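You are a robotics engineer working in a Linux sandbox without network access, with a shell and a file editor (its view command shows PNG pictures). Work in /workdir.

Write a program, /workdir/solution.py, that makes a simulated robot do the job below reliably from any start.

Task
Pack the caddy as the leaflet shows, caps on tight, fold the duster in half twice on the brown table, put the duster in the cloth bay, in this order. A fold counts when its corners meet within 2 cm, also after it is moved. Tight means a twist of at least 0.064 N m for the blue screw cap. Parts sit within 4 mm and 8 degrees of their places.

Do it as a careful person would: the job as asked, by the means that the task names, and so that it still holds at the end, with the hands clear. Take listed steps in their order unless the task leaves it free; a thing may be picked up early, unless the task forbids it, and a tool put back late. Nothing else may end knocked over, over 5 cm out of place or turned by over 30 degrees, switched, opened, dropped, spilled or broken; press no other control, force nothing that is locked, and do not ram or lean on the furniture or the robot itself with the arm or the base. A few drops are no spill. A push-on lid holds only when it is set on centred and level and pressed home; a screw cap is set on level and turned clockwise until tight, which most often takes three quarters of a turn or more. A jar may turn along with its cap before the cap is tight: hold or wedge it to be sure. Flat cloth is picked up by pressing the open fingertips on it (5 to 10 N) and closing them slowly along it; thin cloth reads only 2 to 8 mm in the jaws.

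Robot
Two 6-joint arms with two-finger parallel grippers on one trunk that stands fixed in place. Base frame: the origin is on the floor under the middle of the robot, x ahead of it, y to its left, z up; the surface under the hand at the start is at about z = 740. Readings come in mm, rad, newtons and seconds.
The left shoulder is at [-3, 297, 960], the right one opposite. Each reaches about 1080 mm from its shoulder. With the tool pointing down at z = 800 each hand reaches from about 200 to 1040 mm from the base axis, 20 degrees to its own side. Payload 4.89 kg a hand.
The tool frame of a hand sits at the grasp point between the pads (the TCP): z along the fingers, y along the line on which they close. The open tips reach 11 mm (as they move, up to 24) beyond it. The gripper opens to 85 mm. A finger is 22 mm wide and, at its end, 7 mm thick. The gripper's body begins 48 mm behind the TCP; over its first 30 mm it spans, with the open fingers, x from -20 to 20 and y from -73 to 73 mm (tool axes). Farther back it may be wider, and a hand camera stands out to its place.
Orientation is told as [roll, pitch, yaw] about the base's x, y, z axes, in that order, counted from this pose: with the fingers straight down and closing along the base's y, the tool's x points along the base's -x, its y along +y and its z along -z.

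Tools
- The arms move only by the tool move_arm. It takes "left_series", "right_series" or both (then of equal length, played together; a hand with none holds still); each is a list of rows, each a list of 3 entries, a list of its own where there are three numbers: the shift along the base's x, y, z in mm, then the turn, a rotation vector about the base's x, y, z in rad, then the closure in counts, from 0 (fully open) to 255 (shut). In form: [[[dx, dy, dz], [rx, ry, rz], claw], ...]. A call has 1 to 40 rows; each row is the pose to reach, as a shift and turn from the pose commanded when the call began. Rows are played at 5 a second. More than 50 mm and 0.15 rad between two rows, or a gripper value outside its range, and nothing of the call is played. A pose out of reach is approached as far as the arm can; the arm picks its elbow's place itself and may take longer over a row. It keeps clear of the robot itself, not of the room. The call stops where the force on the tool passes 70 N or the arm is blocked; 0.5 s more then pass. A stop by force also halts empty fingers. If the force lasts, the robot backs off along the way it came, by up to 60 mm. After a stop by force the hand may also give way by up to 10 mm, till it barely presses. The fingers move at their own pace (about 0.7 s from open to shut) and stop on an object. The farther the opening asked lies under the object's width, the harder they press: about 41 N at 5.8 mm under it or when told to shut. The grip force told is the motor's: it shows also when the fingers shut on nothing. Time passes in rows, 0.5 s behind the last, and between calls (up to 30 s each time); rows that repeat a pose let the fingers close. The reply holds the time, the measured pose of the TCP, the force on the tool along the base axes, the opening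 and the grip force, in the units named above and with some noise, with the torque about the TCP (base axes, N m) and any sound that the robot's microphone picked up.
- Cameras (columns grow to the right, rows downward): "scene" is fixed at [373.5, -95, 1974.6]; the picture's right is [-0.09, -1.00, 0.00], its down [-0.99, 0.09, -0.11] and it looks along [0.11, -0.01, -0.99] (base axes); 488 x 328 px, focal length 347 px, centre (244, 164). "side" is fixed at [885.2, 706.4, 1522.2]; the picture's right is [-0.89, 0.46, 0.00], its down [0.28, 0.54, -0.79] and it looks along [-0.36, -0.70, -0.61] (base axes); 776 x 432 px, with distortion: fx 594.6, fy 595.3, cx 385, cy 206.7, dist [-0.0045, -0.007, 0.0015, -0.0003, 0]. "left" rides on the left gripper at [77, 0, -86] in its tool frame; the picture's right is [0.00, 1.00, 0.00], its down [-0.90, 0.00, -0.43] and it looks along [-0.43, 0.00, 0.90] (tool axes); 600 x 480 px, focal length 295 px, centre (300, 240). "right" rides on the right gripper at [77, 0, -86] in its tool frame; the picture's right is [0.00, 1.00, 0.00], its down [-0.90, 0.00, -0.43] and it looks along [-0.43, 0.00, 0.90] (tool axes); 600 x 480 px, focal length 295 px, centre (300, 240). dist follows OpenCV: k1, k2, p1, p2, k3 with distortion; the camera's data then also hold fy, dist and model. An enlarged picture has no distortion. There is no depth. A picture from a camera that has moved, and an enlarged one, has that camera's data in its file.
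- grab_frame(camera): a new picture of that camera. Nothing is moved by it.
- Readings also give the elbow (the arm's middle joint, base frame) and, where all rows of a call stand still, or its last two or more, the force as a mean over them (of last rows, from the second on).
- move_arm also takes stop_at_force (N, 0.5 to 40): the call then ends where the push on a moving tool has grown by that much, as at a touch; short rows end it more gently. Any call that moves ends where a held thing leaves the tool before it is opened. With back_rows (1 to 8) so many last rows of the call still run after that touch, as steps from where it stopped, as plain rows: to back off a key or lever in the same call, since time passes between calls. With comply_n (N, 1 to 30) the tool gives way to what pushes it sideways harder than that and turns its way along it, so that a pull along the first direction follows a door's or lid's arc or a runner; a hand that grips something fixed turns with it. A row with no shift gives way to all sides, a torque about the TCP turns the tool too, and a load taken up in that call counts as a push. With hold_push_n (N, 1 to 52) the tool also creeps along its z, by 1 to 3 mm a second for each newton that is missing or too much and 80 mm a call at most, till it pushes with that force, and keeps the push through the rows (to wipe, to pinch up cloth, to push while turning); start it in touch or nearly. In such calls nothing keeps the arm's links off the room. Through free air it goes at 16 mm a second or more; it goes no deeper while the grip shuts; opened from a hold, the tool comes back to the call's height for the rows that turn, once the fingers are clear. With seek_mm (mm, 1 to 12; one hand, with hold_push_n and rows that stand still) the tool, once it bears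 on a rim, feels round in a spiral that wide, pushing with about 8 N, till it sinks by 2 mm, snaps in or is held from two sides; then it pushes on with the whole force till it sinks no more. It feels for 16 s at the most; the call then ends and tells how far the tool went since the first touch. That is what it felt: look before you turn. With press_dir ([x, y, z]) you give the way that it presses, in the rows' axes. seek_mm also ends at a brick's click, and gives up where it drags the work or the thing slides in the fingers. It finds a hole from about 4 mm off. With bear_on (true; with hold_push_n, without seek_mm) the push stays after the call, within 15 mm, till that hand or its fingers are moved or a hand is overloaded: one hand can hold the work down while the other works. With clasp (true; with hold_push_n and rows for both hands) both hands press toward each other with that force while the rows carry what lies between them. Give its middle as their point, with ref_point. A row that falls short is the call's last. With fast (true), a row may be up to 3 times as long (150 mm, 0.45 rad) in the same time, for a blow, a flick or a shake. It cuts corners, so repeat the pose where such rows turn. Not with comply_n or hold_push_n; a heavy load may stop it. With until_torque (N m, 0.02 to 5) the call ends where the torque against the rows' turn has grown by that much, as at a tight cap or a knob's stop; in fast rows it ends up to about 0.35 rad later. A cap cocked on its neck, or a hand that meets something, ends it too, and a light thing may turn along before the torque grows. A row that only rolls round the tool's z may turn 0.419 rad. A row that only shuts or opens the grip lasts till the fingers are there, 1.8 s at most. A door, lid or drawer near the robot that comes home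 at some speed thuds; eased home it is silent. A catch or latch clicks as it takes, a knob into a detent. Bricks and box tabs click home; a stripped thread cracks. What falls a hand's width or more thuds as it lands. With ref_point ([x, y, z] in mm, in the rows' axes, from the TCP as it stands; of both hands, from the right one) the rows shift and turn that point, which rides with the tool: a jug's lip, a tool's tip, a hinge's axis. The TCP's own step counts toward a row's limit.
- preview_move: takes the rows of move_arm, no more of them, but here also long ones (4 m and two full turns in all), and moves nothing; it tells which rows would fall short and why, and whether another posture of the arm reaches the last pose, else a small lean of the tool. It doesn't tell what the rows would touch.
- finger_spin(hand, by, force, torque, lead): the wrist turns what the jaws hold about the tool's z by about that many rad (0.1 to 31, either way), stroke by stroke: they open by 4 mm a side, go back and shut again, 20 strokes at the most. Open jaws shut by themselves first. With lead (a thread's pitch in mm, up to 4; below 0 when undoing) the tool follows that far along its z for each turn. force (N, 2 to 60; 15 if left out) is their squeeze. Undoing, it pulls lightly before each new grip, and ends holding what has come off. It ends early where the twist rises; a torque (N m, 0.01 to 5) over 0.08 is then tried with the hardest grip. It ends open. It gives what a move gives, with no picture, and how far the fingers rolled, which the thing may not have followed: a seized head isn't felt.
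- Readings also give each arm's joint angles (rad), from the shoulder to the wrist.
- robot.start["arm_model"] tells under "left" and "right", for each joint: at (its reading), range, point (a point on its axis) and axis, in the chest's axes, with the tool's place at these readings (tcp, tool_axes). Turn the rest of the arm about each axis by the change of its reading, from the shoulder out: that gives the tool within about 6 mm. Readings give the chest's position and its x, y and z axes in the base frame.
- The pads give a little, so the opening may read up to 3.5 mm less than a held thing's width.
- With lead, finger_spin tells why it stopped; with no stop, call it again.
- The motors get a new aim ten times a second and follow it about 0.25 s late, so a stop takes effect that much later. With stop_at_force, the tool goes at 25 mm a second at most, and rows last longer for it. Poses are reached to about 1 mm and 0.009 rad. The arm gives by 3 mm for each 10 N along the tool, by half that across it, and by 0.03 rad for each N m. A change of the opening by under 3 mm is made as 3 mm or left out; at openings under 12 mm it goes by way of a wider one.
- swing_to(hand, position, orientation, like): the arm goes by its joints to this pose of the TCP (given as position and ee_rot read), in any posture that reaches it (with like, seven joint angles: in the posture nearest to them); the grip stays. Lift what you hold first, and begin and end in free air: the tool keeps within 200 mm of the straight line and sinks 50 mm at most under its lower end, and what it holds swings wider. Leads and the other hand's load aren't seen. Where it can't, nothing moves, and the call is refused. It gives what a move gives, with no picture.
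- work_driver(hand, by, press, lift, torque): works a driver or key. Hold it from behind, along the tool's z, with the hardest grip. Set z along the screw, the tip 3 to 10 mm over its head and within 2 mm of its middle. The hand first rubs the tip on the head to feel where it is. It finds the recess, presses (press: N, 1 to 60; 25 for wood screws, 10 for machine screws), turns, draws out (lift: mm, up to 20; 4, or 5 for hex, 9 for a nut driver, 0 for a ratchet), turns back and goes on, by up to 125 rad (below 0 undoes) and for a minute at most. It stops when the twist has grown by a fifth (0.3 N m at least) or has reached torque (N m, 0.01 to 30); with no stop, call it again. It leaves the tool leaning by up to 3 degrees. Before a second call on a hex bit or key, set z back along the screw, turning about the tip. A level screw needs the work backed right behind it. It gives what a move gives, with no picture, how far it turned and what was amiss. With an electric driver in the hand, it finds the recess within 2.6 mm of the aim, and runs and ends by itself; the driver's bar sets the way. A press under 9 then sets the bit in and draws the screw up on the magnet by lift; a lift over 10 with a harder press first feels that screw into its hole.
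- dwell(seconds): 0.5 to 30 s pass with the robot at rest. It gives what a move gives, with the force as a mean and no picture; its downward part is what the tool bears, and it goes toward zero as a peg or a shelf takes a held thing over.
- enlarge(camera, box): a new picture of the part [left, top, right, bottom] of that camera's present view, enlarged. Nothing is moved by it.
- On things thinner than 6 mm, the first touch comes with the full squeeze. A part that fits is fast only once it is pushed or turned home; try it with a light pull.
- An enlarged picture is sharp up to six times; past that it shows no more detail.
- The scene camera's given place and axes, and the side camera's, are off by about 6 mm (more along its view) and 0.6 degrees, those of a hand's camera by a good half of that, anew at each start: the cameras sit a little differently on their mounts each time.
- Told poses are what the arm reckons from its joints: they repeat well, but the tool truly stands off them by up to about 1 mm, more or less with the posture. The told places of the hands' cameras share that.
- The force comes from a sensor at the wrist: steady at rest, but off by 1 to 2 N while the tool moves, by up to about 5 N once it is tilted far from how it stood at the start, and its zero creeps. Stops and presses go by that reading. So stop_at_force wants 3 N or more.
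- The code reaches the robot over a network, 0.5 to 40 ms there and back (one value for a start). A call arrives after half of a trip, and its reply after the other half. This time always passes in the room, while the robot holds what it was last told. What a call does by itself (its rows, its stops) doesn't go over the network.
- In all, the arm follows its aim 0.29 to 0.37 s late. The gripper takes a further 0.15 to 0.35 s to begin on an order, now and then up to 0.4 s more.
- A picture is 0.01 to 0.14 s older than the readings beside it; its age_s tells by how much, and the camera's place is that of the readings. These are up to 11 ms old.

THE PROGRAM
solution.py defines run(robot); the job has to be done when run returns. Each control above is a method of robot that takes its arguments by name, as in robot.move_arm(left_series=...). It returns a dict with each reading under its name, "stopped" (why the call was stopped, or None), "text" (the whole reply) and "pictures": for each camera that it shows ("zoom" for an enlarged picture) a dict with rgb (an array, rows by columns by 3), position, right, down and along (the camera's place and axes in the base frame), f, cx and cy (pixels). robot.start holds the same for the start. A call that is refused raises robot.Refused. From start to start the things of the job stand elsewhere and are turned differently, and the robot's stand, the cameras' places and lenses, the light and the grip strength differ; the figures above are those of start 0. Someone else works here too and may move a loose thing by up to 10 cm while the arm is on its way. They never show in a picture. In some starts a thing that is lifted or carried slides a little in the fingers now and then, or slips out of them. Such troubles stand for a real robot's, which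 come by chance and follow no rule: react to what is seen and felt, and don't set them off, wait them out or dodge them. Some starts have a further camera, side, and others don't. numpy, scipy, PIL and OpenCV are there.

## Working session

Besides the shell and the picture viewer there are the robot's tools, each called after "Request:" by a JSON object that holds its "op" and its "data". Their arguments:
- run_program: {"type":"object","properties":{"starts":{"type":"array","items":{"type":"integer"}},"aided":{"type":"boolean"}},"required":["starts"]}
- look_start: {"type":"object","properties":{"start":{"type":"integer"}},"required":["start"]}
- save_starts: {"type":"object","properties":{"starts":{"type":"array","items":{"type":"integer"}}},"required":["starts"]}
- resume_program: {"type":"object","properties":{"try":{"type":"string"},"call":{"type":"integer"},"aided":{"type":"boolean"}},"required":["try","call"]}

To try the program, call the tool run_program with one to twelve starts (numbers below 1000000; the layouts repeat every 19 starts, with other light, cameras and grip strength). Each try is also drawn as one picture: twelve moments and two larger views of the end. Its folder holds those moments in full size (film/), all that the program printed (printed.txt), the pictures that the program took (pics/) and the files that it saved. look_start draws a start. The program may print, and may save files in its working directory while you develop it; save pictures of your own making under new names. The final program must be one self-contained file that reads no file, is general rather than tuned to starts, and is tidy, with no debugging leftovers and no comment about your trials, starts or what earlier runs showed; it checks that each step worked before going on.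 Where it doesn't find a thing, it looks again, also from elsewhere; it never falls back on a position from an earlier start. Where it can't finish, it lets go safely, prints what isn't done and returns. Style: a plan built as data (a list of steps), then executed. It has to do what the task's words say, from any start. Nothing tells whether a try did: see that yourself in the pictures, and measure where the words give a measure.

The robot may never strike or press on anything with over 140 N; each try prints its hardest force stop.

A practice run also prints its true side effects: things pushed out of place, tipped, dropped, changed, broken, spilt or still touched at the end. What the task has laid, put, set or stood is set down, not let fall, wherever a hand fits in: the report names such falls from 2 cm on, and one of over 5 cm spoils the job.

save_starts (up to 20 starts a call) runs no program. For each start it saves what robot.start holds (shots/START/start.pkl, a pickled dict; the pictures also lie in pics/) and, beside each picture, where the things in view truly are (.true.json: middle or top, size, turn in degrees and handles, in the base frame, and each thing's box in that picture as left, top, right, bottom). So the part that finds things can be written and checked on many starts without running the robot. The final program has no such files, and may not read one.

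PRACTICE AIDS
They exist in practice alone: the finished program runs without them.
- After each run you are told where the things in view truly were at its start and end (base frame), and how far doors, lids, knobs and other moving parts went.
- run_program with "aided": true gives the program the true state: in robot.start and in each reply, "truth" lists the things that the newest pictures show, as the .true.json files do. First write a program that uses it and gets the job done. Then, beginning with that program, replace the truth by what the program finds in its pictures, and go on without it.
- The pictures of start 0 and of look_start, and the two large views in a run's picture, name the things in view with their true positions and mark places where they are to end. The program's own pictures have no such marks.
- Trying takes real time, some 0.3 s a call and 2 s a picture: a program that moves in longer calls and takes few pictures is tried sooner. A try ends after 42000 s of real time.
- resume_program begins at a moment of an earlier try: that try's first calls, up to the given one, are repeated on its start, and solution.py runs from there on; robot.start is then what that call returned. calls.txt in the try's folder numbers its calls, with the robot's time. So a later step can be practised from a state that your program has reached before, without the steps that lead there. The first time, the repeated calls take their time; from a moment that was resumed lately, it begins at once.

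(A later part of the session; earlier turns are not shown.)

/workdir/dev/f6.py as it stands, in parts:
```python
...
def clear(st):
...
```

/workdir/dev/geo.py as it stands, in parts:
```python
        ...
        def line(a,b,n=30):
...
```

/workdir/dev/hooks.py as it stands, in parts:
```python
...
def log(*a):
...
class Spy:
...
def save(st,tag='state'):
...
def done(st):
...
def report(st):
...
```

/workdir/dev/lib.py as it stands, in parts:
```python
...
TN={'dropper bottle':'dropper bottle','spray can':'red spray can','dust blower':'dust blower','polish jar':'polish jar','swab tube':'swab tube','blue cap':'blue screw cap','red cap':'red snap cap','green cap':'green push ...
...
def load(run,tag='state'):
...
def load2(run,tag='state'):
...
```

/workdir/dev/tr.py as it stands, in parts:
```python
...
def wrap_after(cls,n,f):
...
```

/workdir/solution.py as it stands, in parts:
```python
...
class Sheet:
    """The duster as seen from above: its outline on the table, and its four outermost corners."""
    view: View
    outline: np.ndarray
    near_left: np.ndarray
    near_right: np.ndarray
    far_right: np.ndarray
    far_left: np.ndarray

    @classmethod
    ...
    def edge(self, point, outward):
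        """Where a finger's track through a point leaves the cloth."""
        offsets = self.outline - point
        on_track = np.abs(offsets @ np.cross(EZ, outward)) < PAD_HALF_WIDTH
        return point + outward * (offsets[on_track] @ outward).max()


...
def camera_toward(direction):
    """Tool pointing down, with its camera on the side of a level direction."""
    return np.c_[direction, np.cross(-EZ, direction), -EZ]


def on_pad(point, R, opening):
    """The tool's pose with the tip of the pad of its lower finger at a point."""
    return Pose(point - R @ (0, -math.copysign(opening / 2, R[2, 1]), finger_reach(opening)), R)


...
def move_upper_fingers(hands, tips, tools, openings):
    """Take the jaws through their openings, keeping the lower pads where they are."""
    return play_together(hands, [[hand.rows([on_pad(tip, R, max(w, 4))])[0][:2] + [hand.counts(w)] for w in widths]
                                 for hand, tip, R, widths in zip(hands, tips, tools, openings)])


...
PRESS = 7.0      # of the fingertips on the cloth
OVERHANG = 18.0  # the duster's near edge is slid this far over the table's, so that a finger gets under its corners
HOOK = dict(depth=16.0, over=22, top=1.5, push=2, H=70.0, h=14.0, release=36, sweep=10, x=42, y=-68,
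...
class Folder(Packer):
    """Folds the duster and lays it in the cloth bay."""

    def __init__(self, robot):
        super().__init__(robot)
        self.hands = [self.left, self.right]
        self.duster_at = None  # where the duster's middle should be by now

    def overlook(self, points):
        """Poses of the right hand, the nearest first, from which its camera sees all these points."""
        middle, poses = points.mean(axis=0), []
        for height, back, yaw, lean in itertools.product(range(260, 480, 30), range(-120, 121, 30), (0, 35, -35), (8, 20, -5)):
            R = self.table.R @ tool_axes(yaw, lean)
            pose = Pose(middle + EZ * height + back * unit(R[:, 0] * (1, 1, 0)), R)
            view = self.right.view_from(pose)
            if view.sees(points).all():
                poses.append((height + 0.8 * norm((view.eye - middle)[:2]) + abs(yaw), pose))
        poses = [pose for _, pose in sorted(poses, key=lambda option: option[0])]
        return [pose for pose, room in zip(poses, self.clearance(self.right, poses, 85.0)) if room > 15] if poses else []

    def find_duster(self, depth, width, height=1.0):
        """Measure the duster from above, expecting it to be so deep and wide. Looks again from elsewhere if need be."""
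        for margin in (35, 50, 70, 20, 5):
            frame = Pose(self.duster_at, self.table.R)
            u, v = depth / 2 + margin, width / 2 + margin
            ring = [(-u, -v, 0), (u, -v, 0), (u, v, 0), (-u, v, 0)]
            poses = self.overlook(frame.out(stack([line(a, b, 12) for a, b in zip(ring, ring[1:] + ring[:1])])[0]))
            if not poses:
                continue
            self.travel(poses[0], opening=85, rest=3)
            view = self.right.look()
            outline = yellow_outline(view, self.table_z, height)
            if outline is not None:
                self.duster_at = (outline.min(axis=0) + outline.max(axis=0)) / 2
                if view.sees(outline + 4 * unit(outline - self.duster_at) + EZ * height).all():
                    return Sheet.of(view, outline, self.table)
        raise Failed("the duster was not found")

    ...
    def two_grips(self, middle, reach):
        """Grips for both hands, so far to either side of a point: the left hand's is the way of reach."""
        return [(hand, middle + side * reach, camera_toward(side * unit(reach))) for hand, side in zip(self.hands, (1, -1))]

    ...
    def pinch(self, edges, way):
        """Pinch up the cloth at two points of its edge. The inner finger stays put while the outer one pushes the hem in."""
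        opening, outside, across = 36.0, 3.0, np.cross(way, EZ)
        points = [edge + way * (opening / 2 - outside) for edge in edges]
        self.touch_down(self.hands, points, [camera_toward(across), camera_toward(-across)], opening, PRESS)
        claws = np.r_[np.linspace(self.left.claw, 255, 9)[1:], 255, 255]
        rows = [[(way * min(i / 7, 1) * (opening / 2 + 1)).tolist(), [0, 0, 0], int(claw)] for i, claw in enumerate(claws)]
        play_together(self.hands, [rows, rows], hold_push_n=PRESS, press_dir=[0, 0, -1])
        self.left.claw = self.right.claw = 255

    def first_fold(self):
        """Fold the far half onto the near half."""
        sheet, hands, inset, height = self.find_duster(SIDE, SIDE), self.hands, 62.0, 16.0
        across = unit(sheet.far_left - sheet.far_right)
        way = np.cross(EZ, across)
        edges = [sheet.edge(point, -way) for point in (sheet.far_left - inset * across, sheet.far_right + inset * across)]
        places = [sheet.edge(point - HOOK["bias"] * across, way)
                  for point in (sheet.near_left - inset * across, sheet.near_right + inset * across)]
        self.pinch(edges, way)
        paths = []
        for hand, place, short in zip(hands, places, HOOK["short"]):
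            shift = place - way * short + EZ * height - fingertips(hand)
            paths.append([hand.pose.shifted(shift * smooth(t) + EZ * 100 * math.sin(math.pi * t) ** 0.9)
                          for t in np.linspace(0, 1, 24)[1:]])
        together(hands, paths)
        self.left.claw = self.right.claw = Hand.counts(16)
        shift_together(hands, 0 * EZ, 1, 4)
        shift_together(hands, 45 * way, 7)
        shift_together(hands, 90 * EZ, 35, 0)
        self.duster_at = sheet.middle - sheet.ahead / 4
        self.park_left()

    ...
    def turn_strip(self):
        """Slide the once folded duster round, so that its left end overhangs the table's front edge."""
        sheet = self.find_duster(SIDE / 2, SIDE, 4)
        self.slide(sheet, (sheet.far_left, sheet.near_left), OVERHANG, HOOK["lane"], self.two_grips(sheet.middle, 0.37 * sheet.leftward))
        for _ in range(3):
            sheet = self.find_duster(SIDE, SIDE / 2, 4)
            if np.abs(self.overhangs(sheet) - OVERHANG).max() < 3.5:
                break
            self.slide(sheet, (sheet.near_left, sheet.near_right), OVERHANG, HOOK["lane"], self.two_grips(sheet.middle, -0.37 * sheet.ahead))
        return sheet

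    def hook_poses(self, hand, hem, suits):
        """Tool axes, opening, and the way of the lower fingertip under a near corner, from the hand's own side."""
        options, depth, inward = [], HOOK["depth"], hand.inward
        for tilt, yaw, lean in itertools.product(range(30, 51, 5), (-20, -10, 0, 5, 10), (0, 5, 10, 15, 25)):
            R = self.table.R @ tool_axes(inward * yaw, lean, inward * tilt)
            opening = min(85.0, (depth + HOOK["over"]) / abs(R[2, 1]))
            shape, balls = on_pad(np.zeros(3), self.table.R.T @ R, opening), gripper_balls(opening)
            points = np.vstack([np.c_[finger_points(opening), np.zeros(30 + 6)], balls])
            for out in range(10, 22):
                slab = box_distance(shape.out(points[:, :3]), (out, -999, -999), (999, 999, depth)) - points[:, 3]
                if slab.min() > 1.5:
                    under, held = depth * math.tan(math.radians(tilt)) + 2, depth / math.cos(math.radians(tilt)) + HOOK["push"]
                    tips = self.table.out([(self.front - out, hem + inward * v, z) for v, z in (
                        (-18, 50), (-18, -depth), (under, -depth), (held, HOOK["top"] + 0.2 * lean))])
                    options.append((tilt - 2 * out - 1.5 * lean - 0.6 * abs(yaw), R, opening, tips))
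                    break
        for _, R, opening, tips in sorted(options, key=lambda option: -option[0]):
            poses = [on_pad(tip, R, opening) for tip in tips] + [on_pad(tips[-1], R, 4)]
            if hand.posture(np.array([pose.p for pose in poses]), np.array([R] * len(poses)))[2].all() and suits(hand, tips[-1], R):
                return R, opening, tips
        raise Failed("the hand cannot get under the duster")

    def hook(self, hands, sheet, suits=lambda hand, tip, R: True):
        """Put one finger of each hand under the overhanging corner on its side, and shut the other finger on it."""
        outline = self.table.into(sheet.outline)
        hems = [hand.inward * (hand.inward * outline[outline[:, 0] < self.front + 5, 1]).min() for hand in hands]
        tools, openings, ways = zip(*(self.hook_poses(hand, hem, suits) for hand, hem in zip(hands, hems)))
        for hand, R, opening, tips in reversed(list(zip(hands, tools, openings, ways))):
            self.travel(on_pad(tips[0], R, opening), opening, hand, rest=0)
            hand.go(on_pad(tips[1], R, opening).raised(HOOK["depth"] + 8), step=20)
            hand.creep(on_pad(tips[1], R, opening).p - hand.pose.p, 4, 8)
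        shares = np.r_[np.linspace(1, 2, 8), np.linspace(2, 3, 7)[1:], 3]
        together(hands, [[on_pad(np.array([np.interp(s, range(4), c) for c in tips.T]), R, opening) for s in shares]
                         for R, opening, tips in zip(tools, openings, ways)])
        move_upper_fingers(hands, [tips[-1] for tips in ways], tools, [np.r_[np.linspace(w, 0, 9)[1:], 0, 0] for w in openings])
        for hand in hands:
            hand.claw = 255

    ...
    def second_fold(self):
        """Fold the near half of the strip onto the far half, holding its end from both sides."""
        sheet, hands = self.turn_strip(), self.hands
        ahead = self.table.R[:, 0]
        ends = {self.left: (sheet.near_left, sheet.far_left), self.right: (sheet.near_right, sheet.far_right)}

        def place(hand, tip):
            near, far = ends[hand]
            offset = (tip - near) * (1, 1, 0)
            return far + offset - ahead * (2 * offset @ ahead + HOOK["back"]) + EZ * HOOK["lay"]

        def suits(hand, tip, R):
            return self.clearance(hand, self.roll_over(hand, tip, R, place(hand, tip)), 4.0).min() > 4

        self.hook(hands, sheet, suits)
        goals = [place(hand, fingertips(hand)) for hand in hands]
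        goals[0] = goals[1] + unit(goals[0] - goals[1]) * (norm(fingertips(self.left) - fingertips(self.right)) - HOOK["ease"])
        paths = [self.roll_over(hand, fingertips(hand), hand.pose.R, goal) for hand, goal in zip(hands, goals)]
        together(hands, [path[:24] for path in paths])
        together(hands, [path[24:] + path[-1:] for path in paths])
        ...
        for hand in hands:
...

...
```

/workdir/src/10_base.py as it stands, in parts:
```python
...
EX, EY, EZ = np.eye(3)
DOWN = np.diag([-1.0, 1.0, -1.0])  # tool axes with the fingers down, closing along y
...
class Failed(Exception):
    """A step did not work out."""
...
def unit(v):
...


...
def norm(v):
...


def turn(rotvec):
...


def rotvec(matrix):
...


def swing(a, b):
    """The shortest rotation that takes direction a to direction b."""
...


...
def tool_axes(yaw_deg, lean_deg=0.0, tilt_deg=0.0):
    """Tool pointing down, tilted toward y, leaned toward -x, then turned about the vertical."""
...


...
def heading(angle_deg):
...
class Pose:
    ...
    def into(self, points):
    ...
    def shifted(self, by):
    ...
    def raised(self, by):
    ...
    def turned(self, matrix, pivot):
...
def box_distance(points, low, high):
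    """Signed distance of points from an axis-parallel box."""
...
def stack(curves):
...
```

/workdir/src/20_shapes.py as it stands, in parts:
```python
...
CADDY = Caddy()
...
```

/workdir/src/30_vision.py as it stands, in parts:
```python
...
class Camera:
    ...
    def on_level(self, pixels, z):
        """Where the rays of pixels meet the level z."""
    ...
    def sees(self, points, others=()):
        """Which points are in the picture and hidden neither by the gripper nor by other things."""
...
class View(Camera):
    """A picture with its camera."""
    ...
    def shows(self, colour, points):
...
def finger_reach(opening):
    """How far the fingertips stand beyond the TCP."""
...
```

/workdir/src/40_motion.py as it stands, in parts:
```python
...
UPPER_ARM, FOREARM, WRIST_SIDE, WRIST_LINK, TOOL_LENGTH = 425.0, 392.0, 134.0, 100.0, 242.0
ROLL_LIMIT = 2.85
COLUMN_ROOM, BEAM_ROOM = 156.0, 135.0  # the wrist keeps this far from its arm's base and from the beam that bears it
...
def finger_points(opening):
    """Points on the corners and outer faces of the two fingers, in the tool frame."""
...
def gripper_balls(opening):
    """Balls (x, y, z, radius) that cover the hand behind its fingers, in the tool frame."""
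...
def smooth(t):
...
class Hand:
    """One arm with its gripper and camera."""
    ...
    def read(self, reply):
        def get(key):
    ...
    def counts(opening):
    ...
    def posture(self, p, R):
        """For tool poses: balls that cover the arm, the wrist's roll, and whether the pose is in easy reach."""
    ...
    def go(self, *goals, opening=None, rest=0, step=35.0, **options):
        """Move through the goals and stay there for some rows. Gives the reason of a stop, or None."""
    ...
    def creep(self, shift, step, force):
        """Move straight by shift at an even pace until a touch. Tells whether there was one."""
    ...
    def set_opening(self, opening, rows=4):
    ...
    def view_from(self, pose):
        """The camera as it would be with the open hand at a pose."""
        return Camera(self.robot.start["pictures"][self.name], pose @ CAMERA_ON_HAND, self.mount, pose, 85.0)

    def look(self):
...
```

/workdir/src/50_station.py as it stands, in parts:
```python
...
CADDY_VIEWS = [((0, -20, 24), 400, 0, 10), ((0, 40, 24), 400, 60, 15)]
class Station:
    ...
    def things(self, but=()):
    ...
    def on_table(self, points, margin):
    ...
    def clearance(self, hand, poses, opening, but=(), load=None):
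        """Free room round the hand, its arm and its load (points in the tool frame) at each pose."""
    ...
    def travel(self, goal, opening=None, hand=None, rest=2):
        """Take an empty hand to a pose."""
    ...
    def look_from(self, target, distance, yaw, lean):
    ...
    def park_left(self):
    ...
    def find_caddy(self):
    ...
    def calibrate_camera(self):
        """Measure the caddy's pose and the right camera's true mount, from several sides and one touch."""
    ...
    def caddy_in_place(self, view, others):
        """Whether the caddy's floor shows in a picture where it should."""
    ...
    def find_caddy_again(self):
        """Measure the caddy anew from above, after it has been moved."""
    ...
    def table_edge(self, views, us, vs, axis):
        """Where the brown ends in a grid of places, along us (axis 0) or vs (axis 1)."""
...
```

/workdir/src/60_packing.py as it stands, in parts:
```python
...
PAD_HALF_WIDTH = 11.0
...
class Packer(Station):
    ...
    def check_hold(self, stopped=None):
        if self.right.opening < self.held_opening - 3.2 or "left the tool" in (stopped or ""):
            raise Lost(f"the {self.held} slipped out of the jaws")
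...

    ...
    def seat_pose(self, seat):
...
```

View /workdir/view/b.png

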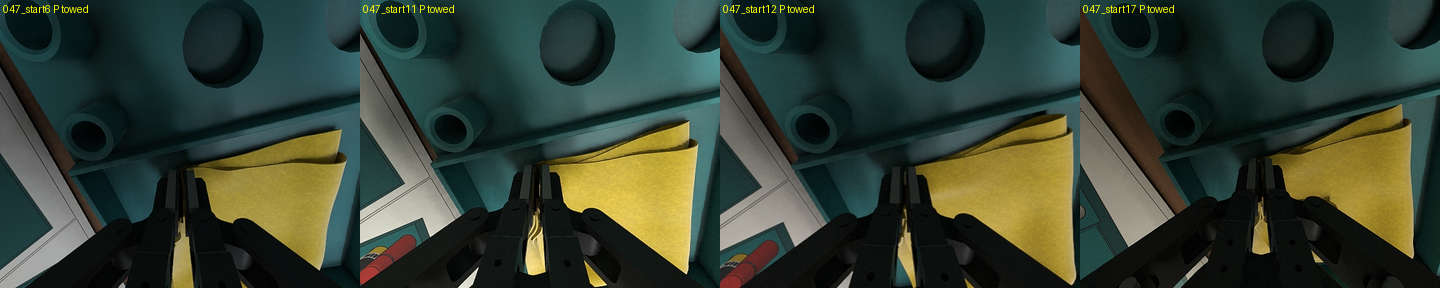

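```bash
cd /workdir && cp src/70_duster.py dev/old70d.py && cat > src/70_duster.py <<'E'


# -------------------------------------------------------------------------------------- duster

SIDE = 323.0       # of the open duster
PRESS = 7.0        # of the fingertips on the cloth
OVERHANG = 18.0    # the duster's near edge is slid this far over the table's, so that a finger gets under its corners
HOOK_BITE = 25.0   # this much of a corner lies on the lower finger
CLOTH_FELT = 1.2   # jaws that are told to shut read more than this with cloth in them
LAY_TILT = 50.0    # of the tool, when it lays a corner down from the side
HOOK = dict(over=22, H=70.0, h=14.0, release=36, sweep=10, x=42, y=-68,
            bias=4, short=(42, 55), lay=13, arc=100, slack=3, back=16, ease=9)


@dataclass
class Sheet:
    """The duster as seen from above: its outline on the table, and its four outermost corners."""
    view: View
    outline: np.ndarray
    near_left: np.ndarray
    near_right: np.ndarray
    far_right: np.ndarray
    far_left: np.ndarray

    @classmethod
    def of(cls, view, outline, table):
        yaw = (cv2.minAreaRect(table.into(outline)[:, :2].astype(np.float32))[2] + 45) % 90 - 45
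        return cls(view, outline, *(outline[np.argmax(outline @ table.R @ heading(yaw + a))] for a in (135, -135, -45, 45)))

    @property
    def corners(self):
        return np.array([self.near_left, self.near_right, self.far_right, self.far_left])

    @property
    def middle(self):
        return self.corners.mean(axis=0)

    @property
    def ahead(self):
        return (self.far_left + self.far_right - self.near_left - self.near_right) / 2

    @property
    def leftward(self):
        return (self.far_left + self.near_left - self.far_right - self.near_right) / 2

    def measures(self, depth, width):
        """Whether it is about so deep and wide."""
        return abs(norm(self.ahead) - depth) < 28 and abs(norm(self.leftward) - width) < 28

    def edge(self, point, outward):
        """Where a finger's track through a point leaves the cloth."""
        offsets = self.outline - point
        on_track = np.abs(offsets @ np.cross(EZ, outward)) < PAD_HALF_WIDTH
        return point + outward * (offsets[on_track] @ outward).max()

    def moved(self, view):
        """Whether a picture shows bare table inside the outline, or cloth outside it."""
        inward = 14 * unit(self.middle - self.outline)
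        inside, outside = self.outline + inward, self.outline - inward
        seen = view.sees(inside) & view.sees(outside)
        return seen.sum() > 30 and (view.shows("brown", inside) | view.shows("yellow", outside))[seen].mean() > 0.3


def area_of(outline):
    return cv2.contourArea(outline[:, :2].astype(np.float32))


def play_together(hands, series, **options):
    reply = hands[0].robot.move_arm(**{hand.name + "_series": rows for hand, rows in zip(hands, series)}, **options)
    for hand in hands:
        hand.read(reply)
    return reply["stopped"]


def together(hands, paths, **options):
    """Take one hand or both along paths of equal length, 40 poses at most."""
    stopped = play_together(hands, [hand.rows(path) for hand, path in zip(hands, paths)], **options)
    if stopped and "left the tool" in stopped:  # the cloth has dropped off a finger: go on from the nearest pose
        first = int(np.argmin([norm(pose.p - hands[0].pose.p) for pose in paths[0]]))
        stopped = play_together(hands, [hand.rows(path[first:]) for hand, path in zip(hands, paths)], **options)
    if stopped or any(norm((hand.pose.p - path[-1].p)[:2]) > 12 for hand, path in zip(hands, paths)):
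        raise Failed(f"the hands did not get there: {stopped or 'out of reach'}")


def shift_together(hands, shift, step, rest=0):
    count = max(1, math.ceil(1.5 * norm(shift) / step))
    shares = np.r_[smooth(np.arange(1, count + 1) / count), np.ones(rest)]
    together(hands, [[hand.pose.shifted(s * shift) for s in shares] for hand in hands])


def camera_toward(direction):
    """Tool pointing down, with its camera on the side of a level direction."""
    return np.c_[direction, np.cross(-EZ, direction), -EZ]


def on_pad(point, R, opening):
    """The tool's pose with the tip of the pad of its lower finger at a point."""
    return Pose(point - R @ (0, -math.copysign(opening / 2, R[2, 1]), finger_reach(opening)), R)


def fingertips(hand):
    return hand.pose.out(EZ * finger_reach(hand.opening))


def move_upper_fingers(hands, tips, tools, openings):
    """Take the jaws through their openings, keeping the lower pads where they are."""
    play_together(hands, [[hand.rows([on_pad(tip, R, max(w, 4))])[0][:2] + [hand.counts(w)] for w in widths]
                          for hand, tip, R, widths in zip(hands, tips, tools, openings)])
    for hand, widths in zip(hands, openings):
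        hand.claw = hand.counts(widths[-1])


def check_cloth_held(hands):
    if min(hand.opening for hand in hands) < CLOTH_FELT:
        raise Failed("the duster is not in the jaws")


class Folder(Packer):
    """Folds the duster and lays it in the cloth bay.

    A pressed duster slides on the table with all its layers. So it is slid to where the hands can
    get at it: first square to the table, then twice with its loose corners over the front edge.
    """

    def __init__(self, robot):
        super().__init__(robot)
        self.hands = [self.left, self.right]
        self.duster_at = None  # where the duster's middle should be by now

    @property
    def bay(self):
        return self.caddy @ Pose(CADDY.BAY)

    @property
    def lane(self):
        """The table's y at which both hands have the same room, kept clear of the caddy and of the table's end."""
        return float(np.clip(self.table.into((self.table.p[0] + self.front, 0, 0))[1], 360, self.far_end - 160))

    # ---- looking

    def duster_outline(self, view, height):
        """The outline of the largest yellow thing on the table in a picture, taken to be so high, or None."""
        mask = cv2.morphologyEx(view.mask("yellow").astype(np.uint8), cv2.MORPH_OPEN, np.ones((3, 3), np.uint8))
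        mask = cv2.morphologyEx(mask, cv2.MORPH_CLOSE, np.ones((5, 5), np.uint8))
        outlines = [view.on_level(contour[:, 0] + 0.5, self.table_z + height) - EZ * height
                    for contour in cv2.findContours(mask, cv2.RETR_EXTERNAL, cv2.CHAIN_APPROX_NONE)[0]]
        return max((x for x in outlines if area_of(x) > 70 ** 2 and self.on_table(x.mean(axis=0), 0)), key=area_of, default=None)

    def spot_duster(self):
        """The duster's rough place from the camera overhead, or else the middle of the table's free part."""
        outline = self.duster_outline(View(self.robot.grab_frame(camera="scene")["pictures"]["scene"]), 1.0)
        if outline is None:
            return self.table.out((self.front + 0.75 * SIDE, (CADDY.HALF_Y + self.far_end) / 2, 0))
        return (outline.min(axis=0) + outline.max(axis=0)) / 2

    def overlook(self, points):
        """Poses of the right hand, the nearest first, from which its camera sees all these points."""
        middle, poses = points.mean(axis=0), []
        for height, back, yaw, lean in itertools.product(range(260, 480, 30), range(-120, 121, 30), (0, 35, -35), (8, 20, -5)):
            R = self.table.R @ tool_axes(yaw, lean)
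            pose = Pose(middle + EZ * height + back * unit(R[:, 0] * (1, 1, 0)), R)
            view = self.right.view_from(pose)
            if view.sees(points).all():
                poses.append((height + 0.8 * norm((view.eye - middle)[:2]) + abs(yaw), pose))
        poses = [pose for _, pose in sorted(poses, key=lambda option: option[0])]
        return [pose for pose, room in zip(poses, self.clearance(self.right, poses, 85.0)) if room > 15] if poses else []

    def find_duster(self, depth, width, height):
        """Measure the duster from above, expecting it to be so deep, wide and high. Looks again from elsewhere if need be."""
        for margin in (35, 50, 70, 20, 5, 100):
            if self.duster_at is None:
                self.duster_at = self.spot_duster()
            u, v = depth / 2 + margin, width / 2 + margin
            ring = [(-u, -v, 0), (u, -v, 0), (u, v, 0), (-u, v, 0)]
            border = stack([line(a, b, 12) for a, b in zip(ring, ring[1:] + ring[:1])])[0]
            poses = self.overlook(Pose(self.duster_at, self.table.R).out(border))
            if not poses:
                continue
            self.travel(poses[0], opening=85, rest=3)
            view = self.right.look()
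            outline = self.duster_outline(view, height)
            self.duster_at = None if outline is None else (outline.min(axis=0) + outline.max(axis=0)) / 2
            if outline is not None and view.sees(outline + 4 * unit(outline - self.duster_at) + EZ * height).all():
                return Sheet.of(view, outline, self.table)
        raise Failed("the duster was not found")

    def check_in_place(self, sheet):
        if sheet.moved(self.right.look()):
            raise Failed("the duster has been moved")

    # ---- sliding

    def touch_down(self, sheet, grips, opening):
        """Press the fingertips on the cloth. The grips are (hand, the point between its tips, tool axes)."""
        hands = [hand for hand, _, _ in grips]
        for hand, point, R in reversed(grips):
            self.travel(Pose(point - R[:, 2] * finger_reach(opening) + EZ * 76, R), opening, hand, rest=0)
        self.check_in_place(sheet)
        shift_together(hands, -70 * EZ, 25, rest=2)
        for _ in range(3):
            together(hands, [[hand.pose] * 6 for hand in hands], hold_push_n=PRESS, press_dir=[0, 0, -1])
            if min(hand.force[2] for hand in hands) > PRESS - 2:
                break
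        return hands

    def two_grips(self, middle, reach):
        """Grips for both hands, so far to either side of a point: the left hand's is the way of reach."""
        return [(hand, middle + side * reach, camera_toward(side * unit(reach))) for hand, side in zip(self.hands, (1, -1))]

    def corner_grip(self, sheet, corner):
        """A grip for the right hand's open jaws, on the diagonal from a corner of the twice folded duster."""
        inward = unit(sheet.middle - corner)
        return [(self.right, corner + 95 * inward + 8 * EZ, camera_toward(np.cross(EZ, inward)))]

    def slide(self, sheet, grips, angle, shift):
        """Press on the cloth, turn it about its middle and shift it, never letting it hang far over the edge."""
        hands = self.touch_down(sheet, grips, 85.0 if len(grips) == 1 else 0.0)
        count, paths = min(39, math.ceil((norm(shift) + 130 * abs(angle)) / 7) + 2), [[] for _ in hands]
        for share in np.r_[smooth(np.arange(1, count + 1) / count), 1]:
            spin = turn(EZ * angle * share)
            nearest = self.table.into((sheet.corners - sheet.middle) @ spin.T + sheet.middle + share * shift)[:, 0].min()
            aside = self.table.R[:, 0] * max(0.0, self.front - OVERHANG - 4 - nearest)
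            for hand, path in zip(hands, paths):
                path.append(hand.pose.turned(spin, sheet.middle).shifted(share * shift + aside))
        together(hands, paths, hold_push_n=PRESS)
        shift_together(hands, 90 * EZ, 25)
        self.duster_at = sheet.middle + shift
        if self.left in hands:
            self.park_left()

    def slide_to_front(self, sheet, grips, edge, overhang, lane):
        """Slide the duster until an edge (its left end first) runs along the table's front edge, its middle at y = lane."""
        along = self.table.R.T @ (edge[0] - edge[1])
        angle, goal = math.atan2(along[0], along[1]), self.table.out((self.front - overhang, lane, 0))
        self.slide(sheet, grips, angle, goal - turn(EZ * angle) @ (np.mean(edge, axis=0) - sheet.middle) - sheet.middle)

    def line_up(self, size, grips_for, overhang, lane, tolerances):
        """Slide the duster until its two near corners overhang as asked, within tolerances. Gives it as seen then."""
        for slack in (1, 1, 1.3, 1.6, 2):
            sheet = self.find_duster(*size)
            if not sheet.measures(*size[:2]):
                raise Failed("the duster does not lie as it should")
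            near = self.table.into(sheet.corners[:2])
            if (np.abs(self.front - near[:, 0] - overhang) < slack * np.array(tolerances)).all() and abs(near[:, 1].mean() - lane) < 25:
                return sheet
            self.slide_to_front(sheet, grips_for(sheet), sheet.corners[:2], overhang, lane)
        raise Failed("the duster could not be lined up with the table's edge")

    # ---- the first fold

    def measure_table_end(self):
        sheet = self.find_duster(SIDE + 30, SIDE + 30, 1.0)
        self.far_end = self.table_edge([sheet.view], self.front + np.arange(20.0, 400, 8), np.arange(200.0, 800, 2), 1)

    def pinch(self, sheet, edges, way):
        """Pinch up the cloth at two points of its edge. The inner finger stays put while the outer one pushes the hem in."""
        opening, outside, across = 36.0, 3.0, np.cross(way, EZ)
        self.touch_down(sheet, [(hand, edge + way * (opening / 2 - outside), camera_toward(side * across))
                                for hand, edge, side in zip(self.hands, edges, (1, -1))], opening)
        claws = np.r_[np.linspace(self.left.claw, 255, 9)[1:], 255, 255]
        rows = [[(way * min(i / 7, 1) * (opening / 2 + 1)).tolist(), [0, 0, 0], int(claw)] for i, claw in enumerate(claws)]
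        play_together(self.hands, [rows, rows], hold_push_n=PRESS, press_dir=[0, 0, -1])
        self.left.claw = self.right.claw = 255
        check_cloth_held(self.hands)

    def first_fold(self):
        """Fold the far half onto the near half."""
        hands, inset, height = self.hands, 62.0, 16.0
        sheet = self.line_up((SIDE, SIDE, 1.0), lambda s: self.two_grips(s.middle - 0.42 * s.ahead, 0.33 * s.leftward),
                             -8, self.far_end - SIDE / 2 - 28, (12, 12))
        across = unit(sheet.far_left - sheet.far_right)
        way = np.cross(EZ, across)
        edges = [sheet.edge(point, -way) for point in (sheet.far_left - inset * across, sheet.far_right + inset * across)]
        places = [sheet.edge(point - HOOK["bias"] * across, way)
                  for point in (sheet.near_left - inset * across, sheet.near_right + inset * across)]
        self.pinch(sheet, edges, way)
        paths = []
        for hand, place, short in zip(hands, places, HOOK["short"]):
            shift = place - way * short + EZ * height - fingertips(hand)
            paths.append([hand.pose.shifted(shift * smooth(t) + EZ * 100 * math.sin(math.pi * t) ** 0.9)
                          for t in np.linspace(0, 1, 24)[1:]])
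        together(hands, paths)
        self.left.claw = self.right.claw = Hand.counts(16)
        shift_together(hands, 0 * EZ, 1, rest=4)
        shift_together(hands, 45 * way, 7, rest=1)
        shift_together(hands, 90 * EZ, 35)
        self.duster_at = sheet.middle - sheet.ahead / 4
        self.park_left()
        if not self.find_duster(SIDE / 2, SIDE, 4).measures(SIDE / 2, SIDE):
            raise Failed("the first fold did not come out right")

    # ---- the second fold

    def turn_strip(self):
        """Slide the once folded duster round, so that its left end overhangs the table's front edge."""
        sheet = self.find_duster(SIDE / 2, SIDE, 4)
        if norm(sheet.leftward) > norm(sheet.ahead):
            grips = self.two_grips(sheet.middle, 0.37 * sheet.leftward)
            self.slide_to_front(sheet, grips, (sheet.far_left, sheet.near_left), OVERHANG, self.lane)

    def hook_poses(self, hand, hem, rolls, suits):
        """Tool axes, opening, and the way of the lower fingertip under a near corner, from the hand's own side."""
        options, inward = [], hand.inward
        for tilt, yaw, lean in itertools.product(range(30, 51, 5), (-20, -10, 0, 5, 10), (0, 5, 10, 15, 25)):
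            R, depth = self.table.R @ tool_axes(inward * yaw, lean, inward * tilt), HOOK_BITE * math.cos(math.radians(tilt))
            opening = min(85.0, (depth + HOOK["over"]) / abs(R[2, 1]))
            tool, fingers = on_pad(np.zeros(3), self.table.R.T @ R, opening), finger_points(opening)
            balls = np.vstack([np.c_[fingers, np.zeros(len(fingers))], gripper_balls(opening)])
            for out in range(10, 22):
                if (box_distance(tool.out(balls[:, :3]), (out, -999, -999), (999, 999, depth)) - balls[:, 3]).min() > 1.5:
                    under = HOOK_BITE * math.sin(math.radians(tilt)) + 2
                    tips = self.table.out([(self.front - out, hem + inward * v, z) for v, z in (
                        (-18, 50), (-18, -depth), (under, -depth), (HOOK_BITE + 2, 1.5 + 0.2 * lean))])
                    options.append((tilt - 2 * out - 1.5 * lean - 0.6 * abs(yaw), R, opening, tips))
                    break
        for (_, R, opening, tips), roll in itertools.product(sorted(options, key=lambda option: -option[0]), rolls):
            R = R @ turn(EZ * inward * math.radians(roll))
            poses = [on_pad(tip, R, opening) for tip in tips] + [on_pad(tips[-1], R, 4)]
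            if hand.posture(np.array([pose.p for pose in poses]), np.array([R] * len(poses)))[2].all() and suits(hand, tips[-1], R):
                return R, opening, tips
        raise Failed("the hand cannot get under the duster")

    def hook(self, hands, sheet, rolls=(0,), suits=lambda hand, tip, R: True):
        """Put one finger of each hand under the overhanging corner on its side, and shut the other finger on it."""
        outline = self.table.into(sheet.outline)
        hems = [hand.inward * (hand.inward * outline[outline[:, 0] < self.front + 5, 1]).min() for hand in hands]
        tools, openings, ways = zip(*(self.hook_poses(hand, hem, rolls, suits) for hand, hem in zip(hands, hems)))
        for hand, R, opening, tips in reversed(list(zip(hands, tools, openings, ways))):
            self.travel(on_pad(tips[0], R, opening), opening, hand, rest=0)
            hand.go(on_pad(tips[1], R, opening).raised(self.table_z + 8 - tips[1][2]), step=20)
            if hand.creep(on_pad(tips[1], R, opening).p - hand.pose.p, 4, 8):
                self.front -= 3
                raise Failed("a finger has met the table's edge")
        shares = np.r_[np.linspace(1, 2, 8), np.linspace(2, 3, 7)[1:], 3]
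        together(hands, [[on_pad(np.array([np.interp(s, range(4), c) for c in tips.T]), R, opening) for s in shares]
                         for R, opening, tips in zip(tools, openings, ways)])
        move_upper_fingers(hands, [tips[-1] for tips in ways], tools, [np.r_[np.linspace(w, 0, 9)[1:], 0, 0] for w in openings])
        check_cloth_held(hands)

    def roll_over(self, hand, start, R, goal):
        """Poses that carry a corner, held from the side, in an arc to its place, turning it upside down."""
        ahead, roll = self.table.R[:, 0], hand.inward * EZ
        mirrored = (np.eye(3) - 2 * np.outer(ahead, ahead)) @ R @ np.diag([1, -1, 1])
        closing = self.table.R @ tool_axes(0, 0, hand.inward * LAY_TILT)[:, 1]
        last = swing(mirrored[:, 1], np.sign(mirrored[:, 1] @ closing) * closing) @ mirrored
        rest, bulge = rotvec(last @ (R @ turn(math.pi * roll)).T), EZ * HOOK["arc"] + hand.inward * HOOK["slack"] * self.table.R[:, 1]
        for angle in np.radians((180, 175, 170)):
            poses = [on_pad(start + (goal - start) * smooth(t) + bulge * math.sin(math.pi * t) ** 0.9,
                            turn(t * rest) @ R @ turn(t * angle * roll), 0) for t in np.linspace(0, 1, 33)[1:]]
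            if hand.posture(poses[-1].p, poses[-1].R)[2]:
                break
        return poses

    def second_fold(self):
        """Fold the near half of the strip onto the far half, holding its end from both sides."""
        hands, (ahead, left, _) = self.hands, self.table.R.T
        sheet = self.line_up((SIDE, SIDE / 2, 4), lambda s: self.two_grips(s.middle, -0.37 * s.ahead), OVERHANG, self.lane, (3.5, 3.5))
        ends = {self.left: (sheet.near_left, sheet.far_left), self.right: (sheet.near_right, sheet.far_right)}

        def place(hand, tip):
            near, far = ends[hand]
            offset = (tip - near) * (1, 1, 0)
            return far + offset - ahead * (2 * offset @ ahead + HOOK["back"]) + EZ * HOOK["lay"]

        def suits(hand, tip, R):
            return self.clearance(hand, self.roll_over(hand, tip, R, place(hand, tip)), 4.0).min() > 4

        self.hook(hands, sheet, (0, -180, -175, -170, -165), suits)
        goals = [place(hand, fingertips(hand)) for hand in hands]
        goals[0] = goals[1] + unit(goals[0] - goals[1]) * (norm(fingertips(self.left) - fingertips(self.right)) - HOOK["ease"])
        paths = [self.roll_over(hand, fingertips(hand), hand.pose.R, goal) for hand, goal in zip(hands, goals)]
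        together(hands, [path[:25] for path in paths])
        together(hands, [path[25:] + path[-1:] for path in paths])
        tools = [path[-1].R for path in paths]
        move_upper_fingers(hands, goals, tools, [(8, 14, 20, 20, 20)] * 2)
        together(hands, [[on_pad(goal + s * (8 * EZ - 45 * hand.inward * left), R, 20) for s in np.linspace(0, 1, 9)[1:]]
                         for hand, goal, R in zip(hands, goals, tools)])
        shift_together(hands, 90 * EZ, 35)
        self.duster_at = sheet.middle + sheet.ahead / 4
        self.park_left()
        if not self.find_duster(SIDE / 2, SIDE / 2, 4).measures(SIDE / 2, SIDE / 2):
            raise Failed("the second fold did not come out right")

    # ---- into the bay

    def turn_square(self):
        """Slide the folded duster round, so that its loose corners overhang the table's front edge."""
        sheet = self.find_duster(SIDE / 2, SIDE / 2, 4)
        edge = (sheet.near_right, sheet.far_right)
        self.slide_to_front(sheet, self.corner_grip(sheet, sheet.far_right), edge, OVERHANG, self.lane + 40)

    def tow(self):
        """Draw the duster by its held corners along the bay's diagonal, into the bay's far right corner."""
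        hand, bay = self.right, self.bay
        start, end = hand.pose.out(EZ * finger_reach(0)), bay.out((HOOK["x"], HOOK["y"], HOOK["h"]))
        controls = np.array([start, bay.out((self.table.into(start)[0] + 10, 75, 0)), end - bay.R @ (160, -160, 0), end])
        t = np.linspace(0, 1, 400)[:, None]
        curve = sum(math.comb(3, i) * t ** i * (1 - t) ** (3 - i) * point for i, point in enumerate(controls))
        along = np.r_[0, np.cumsum(np.linalg.norm(np.diff(curve, axis=0), axis=1))]
        curve[:, 2] = np.interp(along, (0, 70, along[-1] - 90, along[-1]), (start[2], *[self.table_z + HOOK["H"]] * 2, end[2]))
        ends = [bay.R @ tool_axes(yaw, -lean) for lean in range(0, 36, 5) for yaw in (90, 75, 60)]
        room = self.clearance(hand, [on_pad(end, R, 0) for R in ends], 0.0)
        last, poses = ends[int(np.argmax(np.minimum(room, 8)))], []
        for s in smooth(np.linspace(0, 1, 65)[1:]) * along[-1]:
            upright = turn(smooth(min(s / 100, 1)) * rotvec(self.table.R @ DOWN @ hand.pose.R.T)) @ hand.pose.R
            R = turn(smooth(np.clip((s - 40) / (0.6 * along[-1]), 0, 1)) * rotvec(last @ DOWN.T @ self.table.R.T)) @ upright
            poses.append(on_pad(curve[np.searchsorted(along, s - 1e-6)], R, 0))
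        together([hand], [poses[:40]])
        together([hand], [poses[40:] + poses[-1:]])

    def stow_duster(self):
        """Take the duster by its four corners, and lay it in the cloth bay."""
        hand = self.right
        if not self.caddy_in_place(self.look_from(*CADDY_VIEWS[0]), self.things()):
            self.find_caddy_again()
        self.hook([hand], self.line_up((SIDE / 2, SIDE / 2, 4), lambda s: self.corner_grip(s, s.near_right),
                                       OVERHANG, self.lane + 40, (15, 3.5)))
        self.tow()
        hand.set_opening(HOOK["release"])
        hand.go(hand.pose.shifted(self.bay.R @ (HOOK["sweep"], 0, 25)), step=6)
        hand.go(hand.pose.raised(130))
        self.duster_at = self.bay.p
        if np.abs(self.bay.into(self.find_duster(SIDE / 2, SIDE / 2, 10).outline)[:, :2]).max() > 112:
            raise Failed("the duster does not lie within the bay")

    def recover(self):
        """After a step has gone wrong: let go of the cloth, or put down the part that is held, and get clear."""
        if self.table is None:
            return
        if not self.held:
            for hand in self.hands:
                hand.set_opening(max(hand.opening, 20.0))
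            self.park_left()
        super().recover()
E
cat > src/90_plan.py <<'E'


# ---------------------------------------------------------------------------------------- plan

CONTAINERS = {"swab tube": "far right", "polish jar": "middle right", "dust blower": "middle left",
              "spray can": "near right", "dropper bottle": "near left"}

#       what is to be done, the method that does it, its arguments
PLAN = [
    ("find the things", "survey", ()),
    ("make room for the hand", "make_room", (CONTAINERS,)),
    *((f"stand the {name} in its pocket", "seat", (name, seat)) for name, seat in CONTAINERS.items()),
    ("press the green cap on the swab tube", "push_cap", ("green cap", "swab tube", 66.0)),
    ("press the red cap on the spray can", "push_cap", ("red cap", "spray can", 83.0)),
    ("screw the blue cap on the dropper bottle", "screw_cap", ("blue cap", "dropper bottle", 75.0)),
    ("stand the black brush in the right socket", "seat", ("black brush", "right socket")),
    ("stand the blue brush in the left socket", "seat", ("blue brush", "left socket")),
    ("find the duster and the table's end", "measure_table_end", ()),
    ("fold the duster in half", "first_fold", ()),
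    ("turn the duster lengthwise", "turn_strip", ()),
    ("fold the duster in half again", "second_fold", ()),
    ("turn the duster's corners to the table's edge", "turn_square", ()),
    ("lay the duster in the cloth bay", "stow_duster", ()),
]
ATTEMPTS = 4


def attempt(worker, method, *arguments):
    """Run a step once. Gives what went wrong, or None."""
    try:
        getattr(worker, method)(*arguments)
    except (Failed, ValueError, worker.robot.Refused) as trouble:
        return trouble
    return None


def run(robot):
    worker = Folder(robot)
    for number, (what, method, arguments) in enumerate(PLAN):
        for _ in range(ATTEMPTS):
            trouble = attempt(worker, method, *arguments)
            if trouble is None:
                break
            print(f"Could not {what}: {trouble}.")
            attempt(worker, "recover")
        else:
            print("Not done: " + "; ".join(step[0] for step in PLAN[number:]) + ".")
            return
    print("The caddy is packed, and the duster lies folded in the cloth bay.")
E
sed -i 's/^ROLL_LIMIT = 2.85/ROLL_LIMIT = 2.95/' src/40_motion.py
cat > dev/full.py <<'E'
import json,glob,traceback
def corners(): return np.array(TRUE['duster']['own_corners'])
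def layout():
    for s in range(19):
        for f in glob.glob(f'/workdir/shots/{s}/pics/*.true.json'):
            d=json.load(open(f))
            for t in (d if isinstance(d,list) else d.get('things',d)):
                if t['name']=='duster' and 'duster' in TRUE and np.abs(np.array(t['own_corners'])-corners()).max()<2.5: return s
def show(st,tag):
    if 'duster' not in TRUE: return log('##',tag)
    c=corners(); d=c[:,None]-c; D=TRUE['duster']
    log('##',tag,'3d %.0f'%np.linalg.norm(d,axis=-1).max(),'c1',st.table.into(c[1]).round().astype(int).tolist(),'rel',(c[[2,3,0]]-c[1]).round().astype(int).tolist(),'top',int(D['top_z']),'open',D['lies_open'],'w',st.right.opening)
wrap_after(Folder,'find_duster',lambda s,r,*a: show(s,'seen %dx%d'%(norm(r.ahead),norm(r.leftward))))
wrap_after(Folder,'hook_poses',lambda s,r,*a: log('hook',a[1],'z',r[0][:,2],'x',r[0][:,0],r[1],s.table.into(r[2][2])))
wrap_after(Folder,'hook',lambda s,r,*a: log('hooked',s.left.opening,s.right.opening))
wrap_after(Folder,'pinch',lambda s,r,*a: log('pinched',s.left.opening,s.right.opening))
wrap_after(Folder,'tow',lambda s,r,*a: pk('towed'))
wrap_after(Folder,'measure_table_end',lambda s,r,*a: log('far_end',s.far_end,'front',s.front,'lane',s.lane))
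ST=[None]
def pk(tag):
    st=ST[0]
    if 'duster' not in TRUE: return log('P',tag,'w',st.left.opening,st.right.opening)
    st.right.look(); c=st.table.into(corners()); f=lambda p:'(%d,%d,%d)'%tuple(np.round(p))
    log('P',tag,'c1',f(c[1]),'rel',*[f(c[i]-c[1]) for i in(2,3,0)],'3d %.0f'%np.linalg.norm(c[:,None]-c,axis=-1).max(),'R',f(st.table.into(fingertips(st.right))-c[1]),'w',st.left.opening,st.right.opening,'Fy %.1f'%st.right.force[1],'x',st.left.pose.R[0,0],st.right.pose.R[0,0])
_m=move_upper_fingers
def move_upper_fingers(hands,tips,tools,openings):
    if len(openings[0])==5: pk('down')
    return _m(hands,tips,tools,openings)
def quick(st):
    st.find_caddy(); st.calibrate_camera(); st.wall=-257; st.front=-315
    for n,p in st.parts.items():
        t=TRUE.get(TN[n])
        if t and p.stands: p.pose=Pose(np.r_[t['centre'][:2],740.])
def save2(st):
    save(st,'state_%03d'%NCALL[0]); pickle.dump(dict(duster_at=st.duster_at),open('duster_%03d.pkl'%NCALL[0],'wb'))
def variant(s):
    V=eval(open('/workdir/dev/variant').read()).get(s,{}); log('layout',s,V)
    for k,v in V.items():
        if k in HOOK: HOOK[k]=v
        else: globals()[k]=v
def steps(st,plan):
    ST[0]=st
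    for what,m,a in plan:
        for k in range(ATTEMPTS):
            try:
                log('=====',what); getattr(st,m)(*a); save2(st); break
            except (Failed,ValueError,st.robot.Refused) as e:
                log('FAILED',e,'' if isinstance(e,Failed) else traceback.format_exc()); print('FAILED',what,e)
                try: st.recover()
                except (Failed,ValueError,st.robot.Refused) as e: log('RECOVER FAILED',e)
        else:
            log('GAVE UP',what)
            if 'duster' in what or m=='survey': return
        if m=='survey': report(st)
    if 'duster' in TRUE: log('## end',st.bay.into(TRUE['duster']['centre']))
def run(robot):
    st=Folder(Spy(robot)); variant(layout())
    try: steps(st,PLAN)
    except Exception as e: log('CRASH',traceback.format_exc()); print('CRASH',repr(e)[:200])
    finally: done(st)
E
cat > dev/g5.py <<'E'
exec(open('/workdir/dev/lib.py').read())
st=load2('047_start16')
def packed(st):
    for n,seat in {"swab tube": "far right", "polish jar": "middle right", "dust blower": "middle left","spray can": "near right", "dropper bottle": "near left"}.items(): st.parts[n].pose=st.seat_pose(seat)
    for n,o,z in(("green cap","swab tube",66.),("red cap","spray can",83.),("blue cap","dropper bottle",75.)): st.parts[n].pose=st.parts[o].pose.raised(z)
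    st.parts['black brush'].pose=st.seat_pose('right socket'); st.parts['blue brush'].pose=st.seat_pose('left socket')
for c in ((709,-360),(659,-360),(609,-360),(759,-410),(759,-360),(659,-410),(609,-460),(759,-510),(609,-410),(709,-460)):
    st.caddy=st.table=Pose(np.array([*c,740.])); packed(st); out=[]; t=time.time()
    for hand,hem,rolls in ((st.left,st.lane+82,(0,-180,-175,-170,-165)),(st.right,st.lane-82,(0,-180,-175,-170,-165)),(st.right,st.lane+40-82,(0,))):
        def suits(hand,tip,R):
            g=tip+EX*300; g[2]=754
            return len(rolls)==1 or st.clearance(hand,st.roll_over(hand,tip,R,g),4.).min()>4
        try:
            R,w,tips=st.hook_poses(hand,hem,rolls,suits); g=tips[-1]+EX*300; g[2]=754; P=st.roll_over(hand,tips[-1],R,g)
            rl=hand.posture(np.array([x.p for x in P]),np.array([x.R for x in P]))[1]
            step=max(norm(rotvec(b.R@a.R.T)) for a,b in zip(P,P[1:])); 
            out.append('z%s x%.2f,%.2f out%d'%(R[:,2],R[0,0],R[2,0],st.front-st.table.into(tips[1])[0])+(' r%.2f>%.2f s%.2f %.2f'%(rl[0],rl[-1],step,norm(rotvec(P[24].R@R.T))) if len(rolls)>1 else ''))
        except Failed: out.append('none')
    print(c,st.lane,*out,'%.1fs'%(time.time()-t),sep=' | ')
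E
python dev/g5.py
```

```text
(709, -360) | 360.0 | z[ 0.13 -0.75 -0.64] x-0.98,0.00 out13 r-0.50>-2.88 s0.09 2.24 | z[ 0.13  0.75 -0.64] x-0.98,0.00 out13 r0.50>2.88 s0.09 2.24 | z[ 0.13  0.75 -0.64] x-0.98,0.00 out13 | 0.2s
(659, -360) | 360.0 | z[ 0.11 -0.63 -0.77] x-0.98,-0.00 out13 r-0.60>-2.89 s0.09 2.22 | z[ 0.11  0.63 -0.77] x-0.98,-0.00 out13 r0.60>2.89 s0.09 2.22 | z[ 0.11  0.63 -0.77] x-0.98,-0.00 out13 | 0.2s
(609, -360) | 360.0 | z[ 0.   -0.5  -0.87] x1.00,-0.00 out13 r2.62>-0.08 s0.10 2.46 | z[ 0.    0.5  -0.87] x1.00,-0.00 out13 r-2.62>0.08 s0.10 2.46 | z[ 0.    0.5  -0.87] x-1.00,0.00 out13 | 0.2s
(759, -410) | 410.0 | z[ 0.13 -0.75 -0.64] x-0.98,0.00 out13 r-0.48>-2.87 s0.09 2.24 | z[ 0.13  0.75 -0.64] x-0.98,0.00 out13 r0.48>2.87 s0.09 2.24 | z[ 0.13  0.75 -0.64] x-0.98,0.00 out13 | 0.2s
(759, -360) | 360.0 | z[ 0.13 -0.75 -0.64] x-0.98,0.00 out13 r-0.48>-2.87 s0.09 2.24 | z[ 0.13  0.75 -0.64] x-0.98,0.00 out13 r0.48>2.87 s0.09 2.24 | z[ 0.13  0.75 -0.64] x-0.98,0.00 out13 | 0.2s
(659, -410) | 410.0 | z[ 0.11 -0.63 -0.77] x-0.98,-0.00 out13 r-0.60>-2.89 s0.09 2.22 | z[ 0.11  0.63 -0.77] x-0.98,-0.00 out13 r0.60>2.89 s0.09 2.22 | z[ 0.11  0.63 -0.77] x-0.98,-0.00 out13 | 0.2s
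(609, -460) | 460.0 | z[ 0.   -0.5  -0.87] x1.00,-0.00 out13 r2.62>-0.08 s0.10 2.46 | z[ 0.    0.5  -0.87] x1.00,-0.00 out13 r-2.62>0.08 s0.10 2.46 | z[ 0.    0.5  -0.87] x-1.00,0.00 out13 | 0.2s
(759, -510) | 470.0 | z[ 0.13 -0.75 -0.64] x0.98,-0.00 out13 r2.51>0.01 s0.10 2.37 | z[ 0.13  0.75 -0.64] x-0.98,0.00 out13 r0.31>2.87 s0.09 2.30 | z[ 0.13  0.75 -0.64] x-0.98,0.00 out13 | 0.2s
(609, -410) | 410.0 | z[ 0.   -0.5  -0.87] x1.00,-0.00 out13 r2.62>-0.08 s0.10 2.46 | z[ 0.    0.5  -0.87] x1.00,-0.00 out13 r-2.62>0.08 s0.10 2.46 | z[ 0.    0.5  -0.87] x-1.00,0.00 out13 | 0.2s
(709, -460) | 460.0 | z[ 0.13 -0.75 -0.64] x-0.98,0.00 out13 r-0.50>-2.88 s0.09 2.24 | z[ 0.13  0.75 -0.64] x-0.98,0.00 out13 r0.50>2.88 s0.09 2.24 | z[ 0.13  0.75 -0.64] x-0.98,0.00 out13 | 0.2s
```

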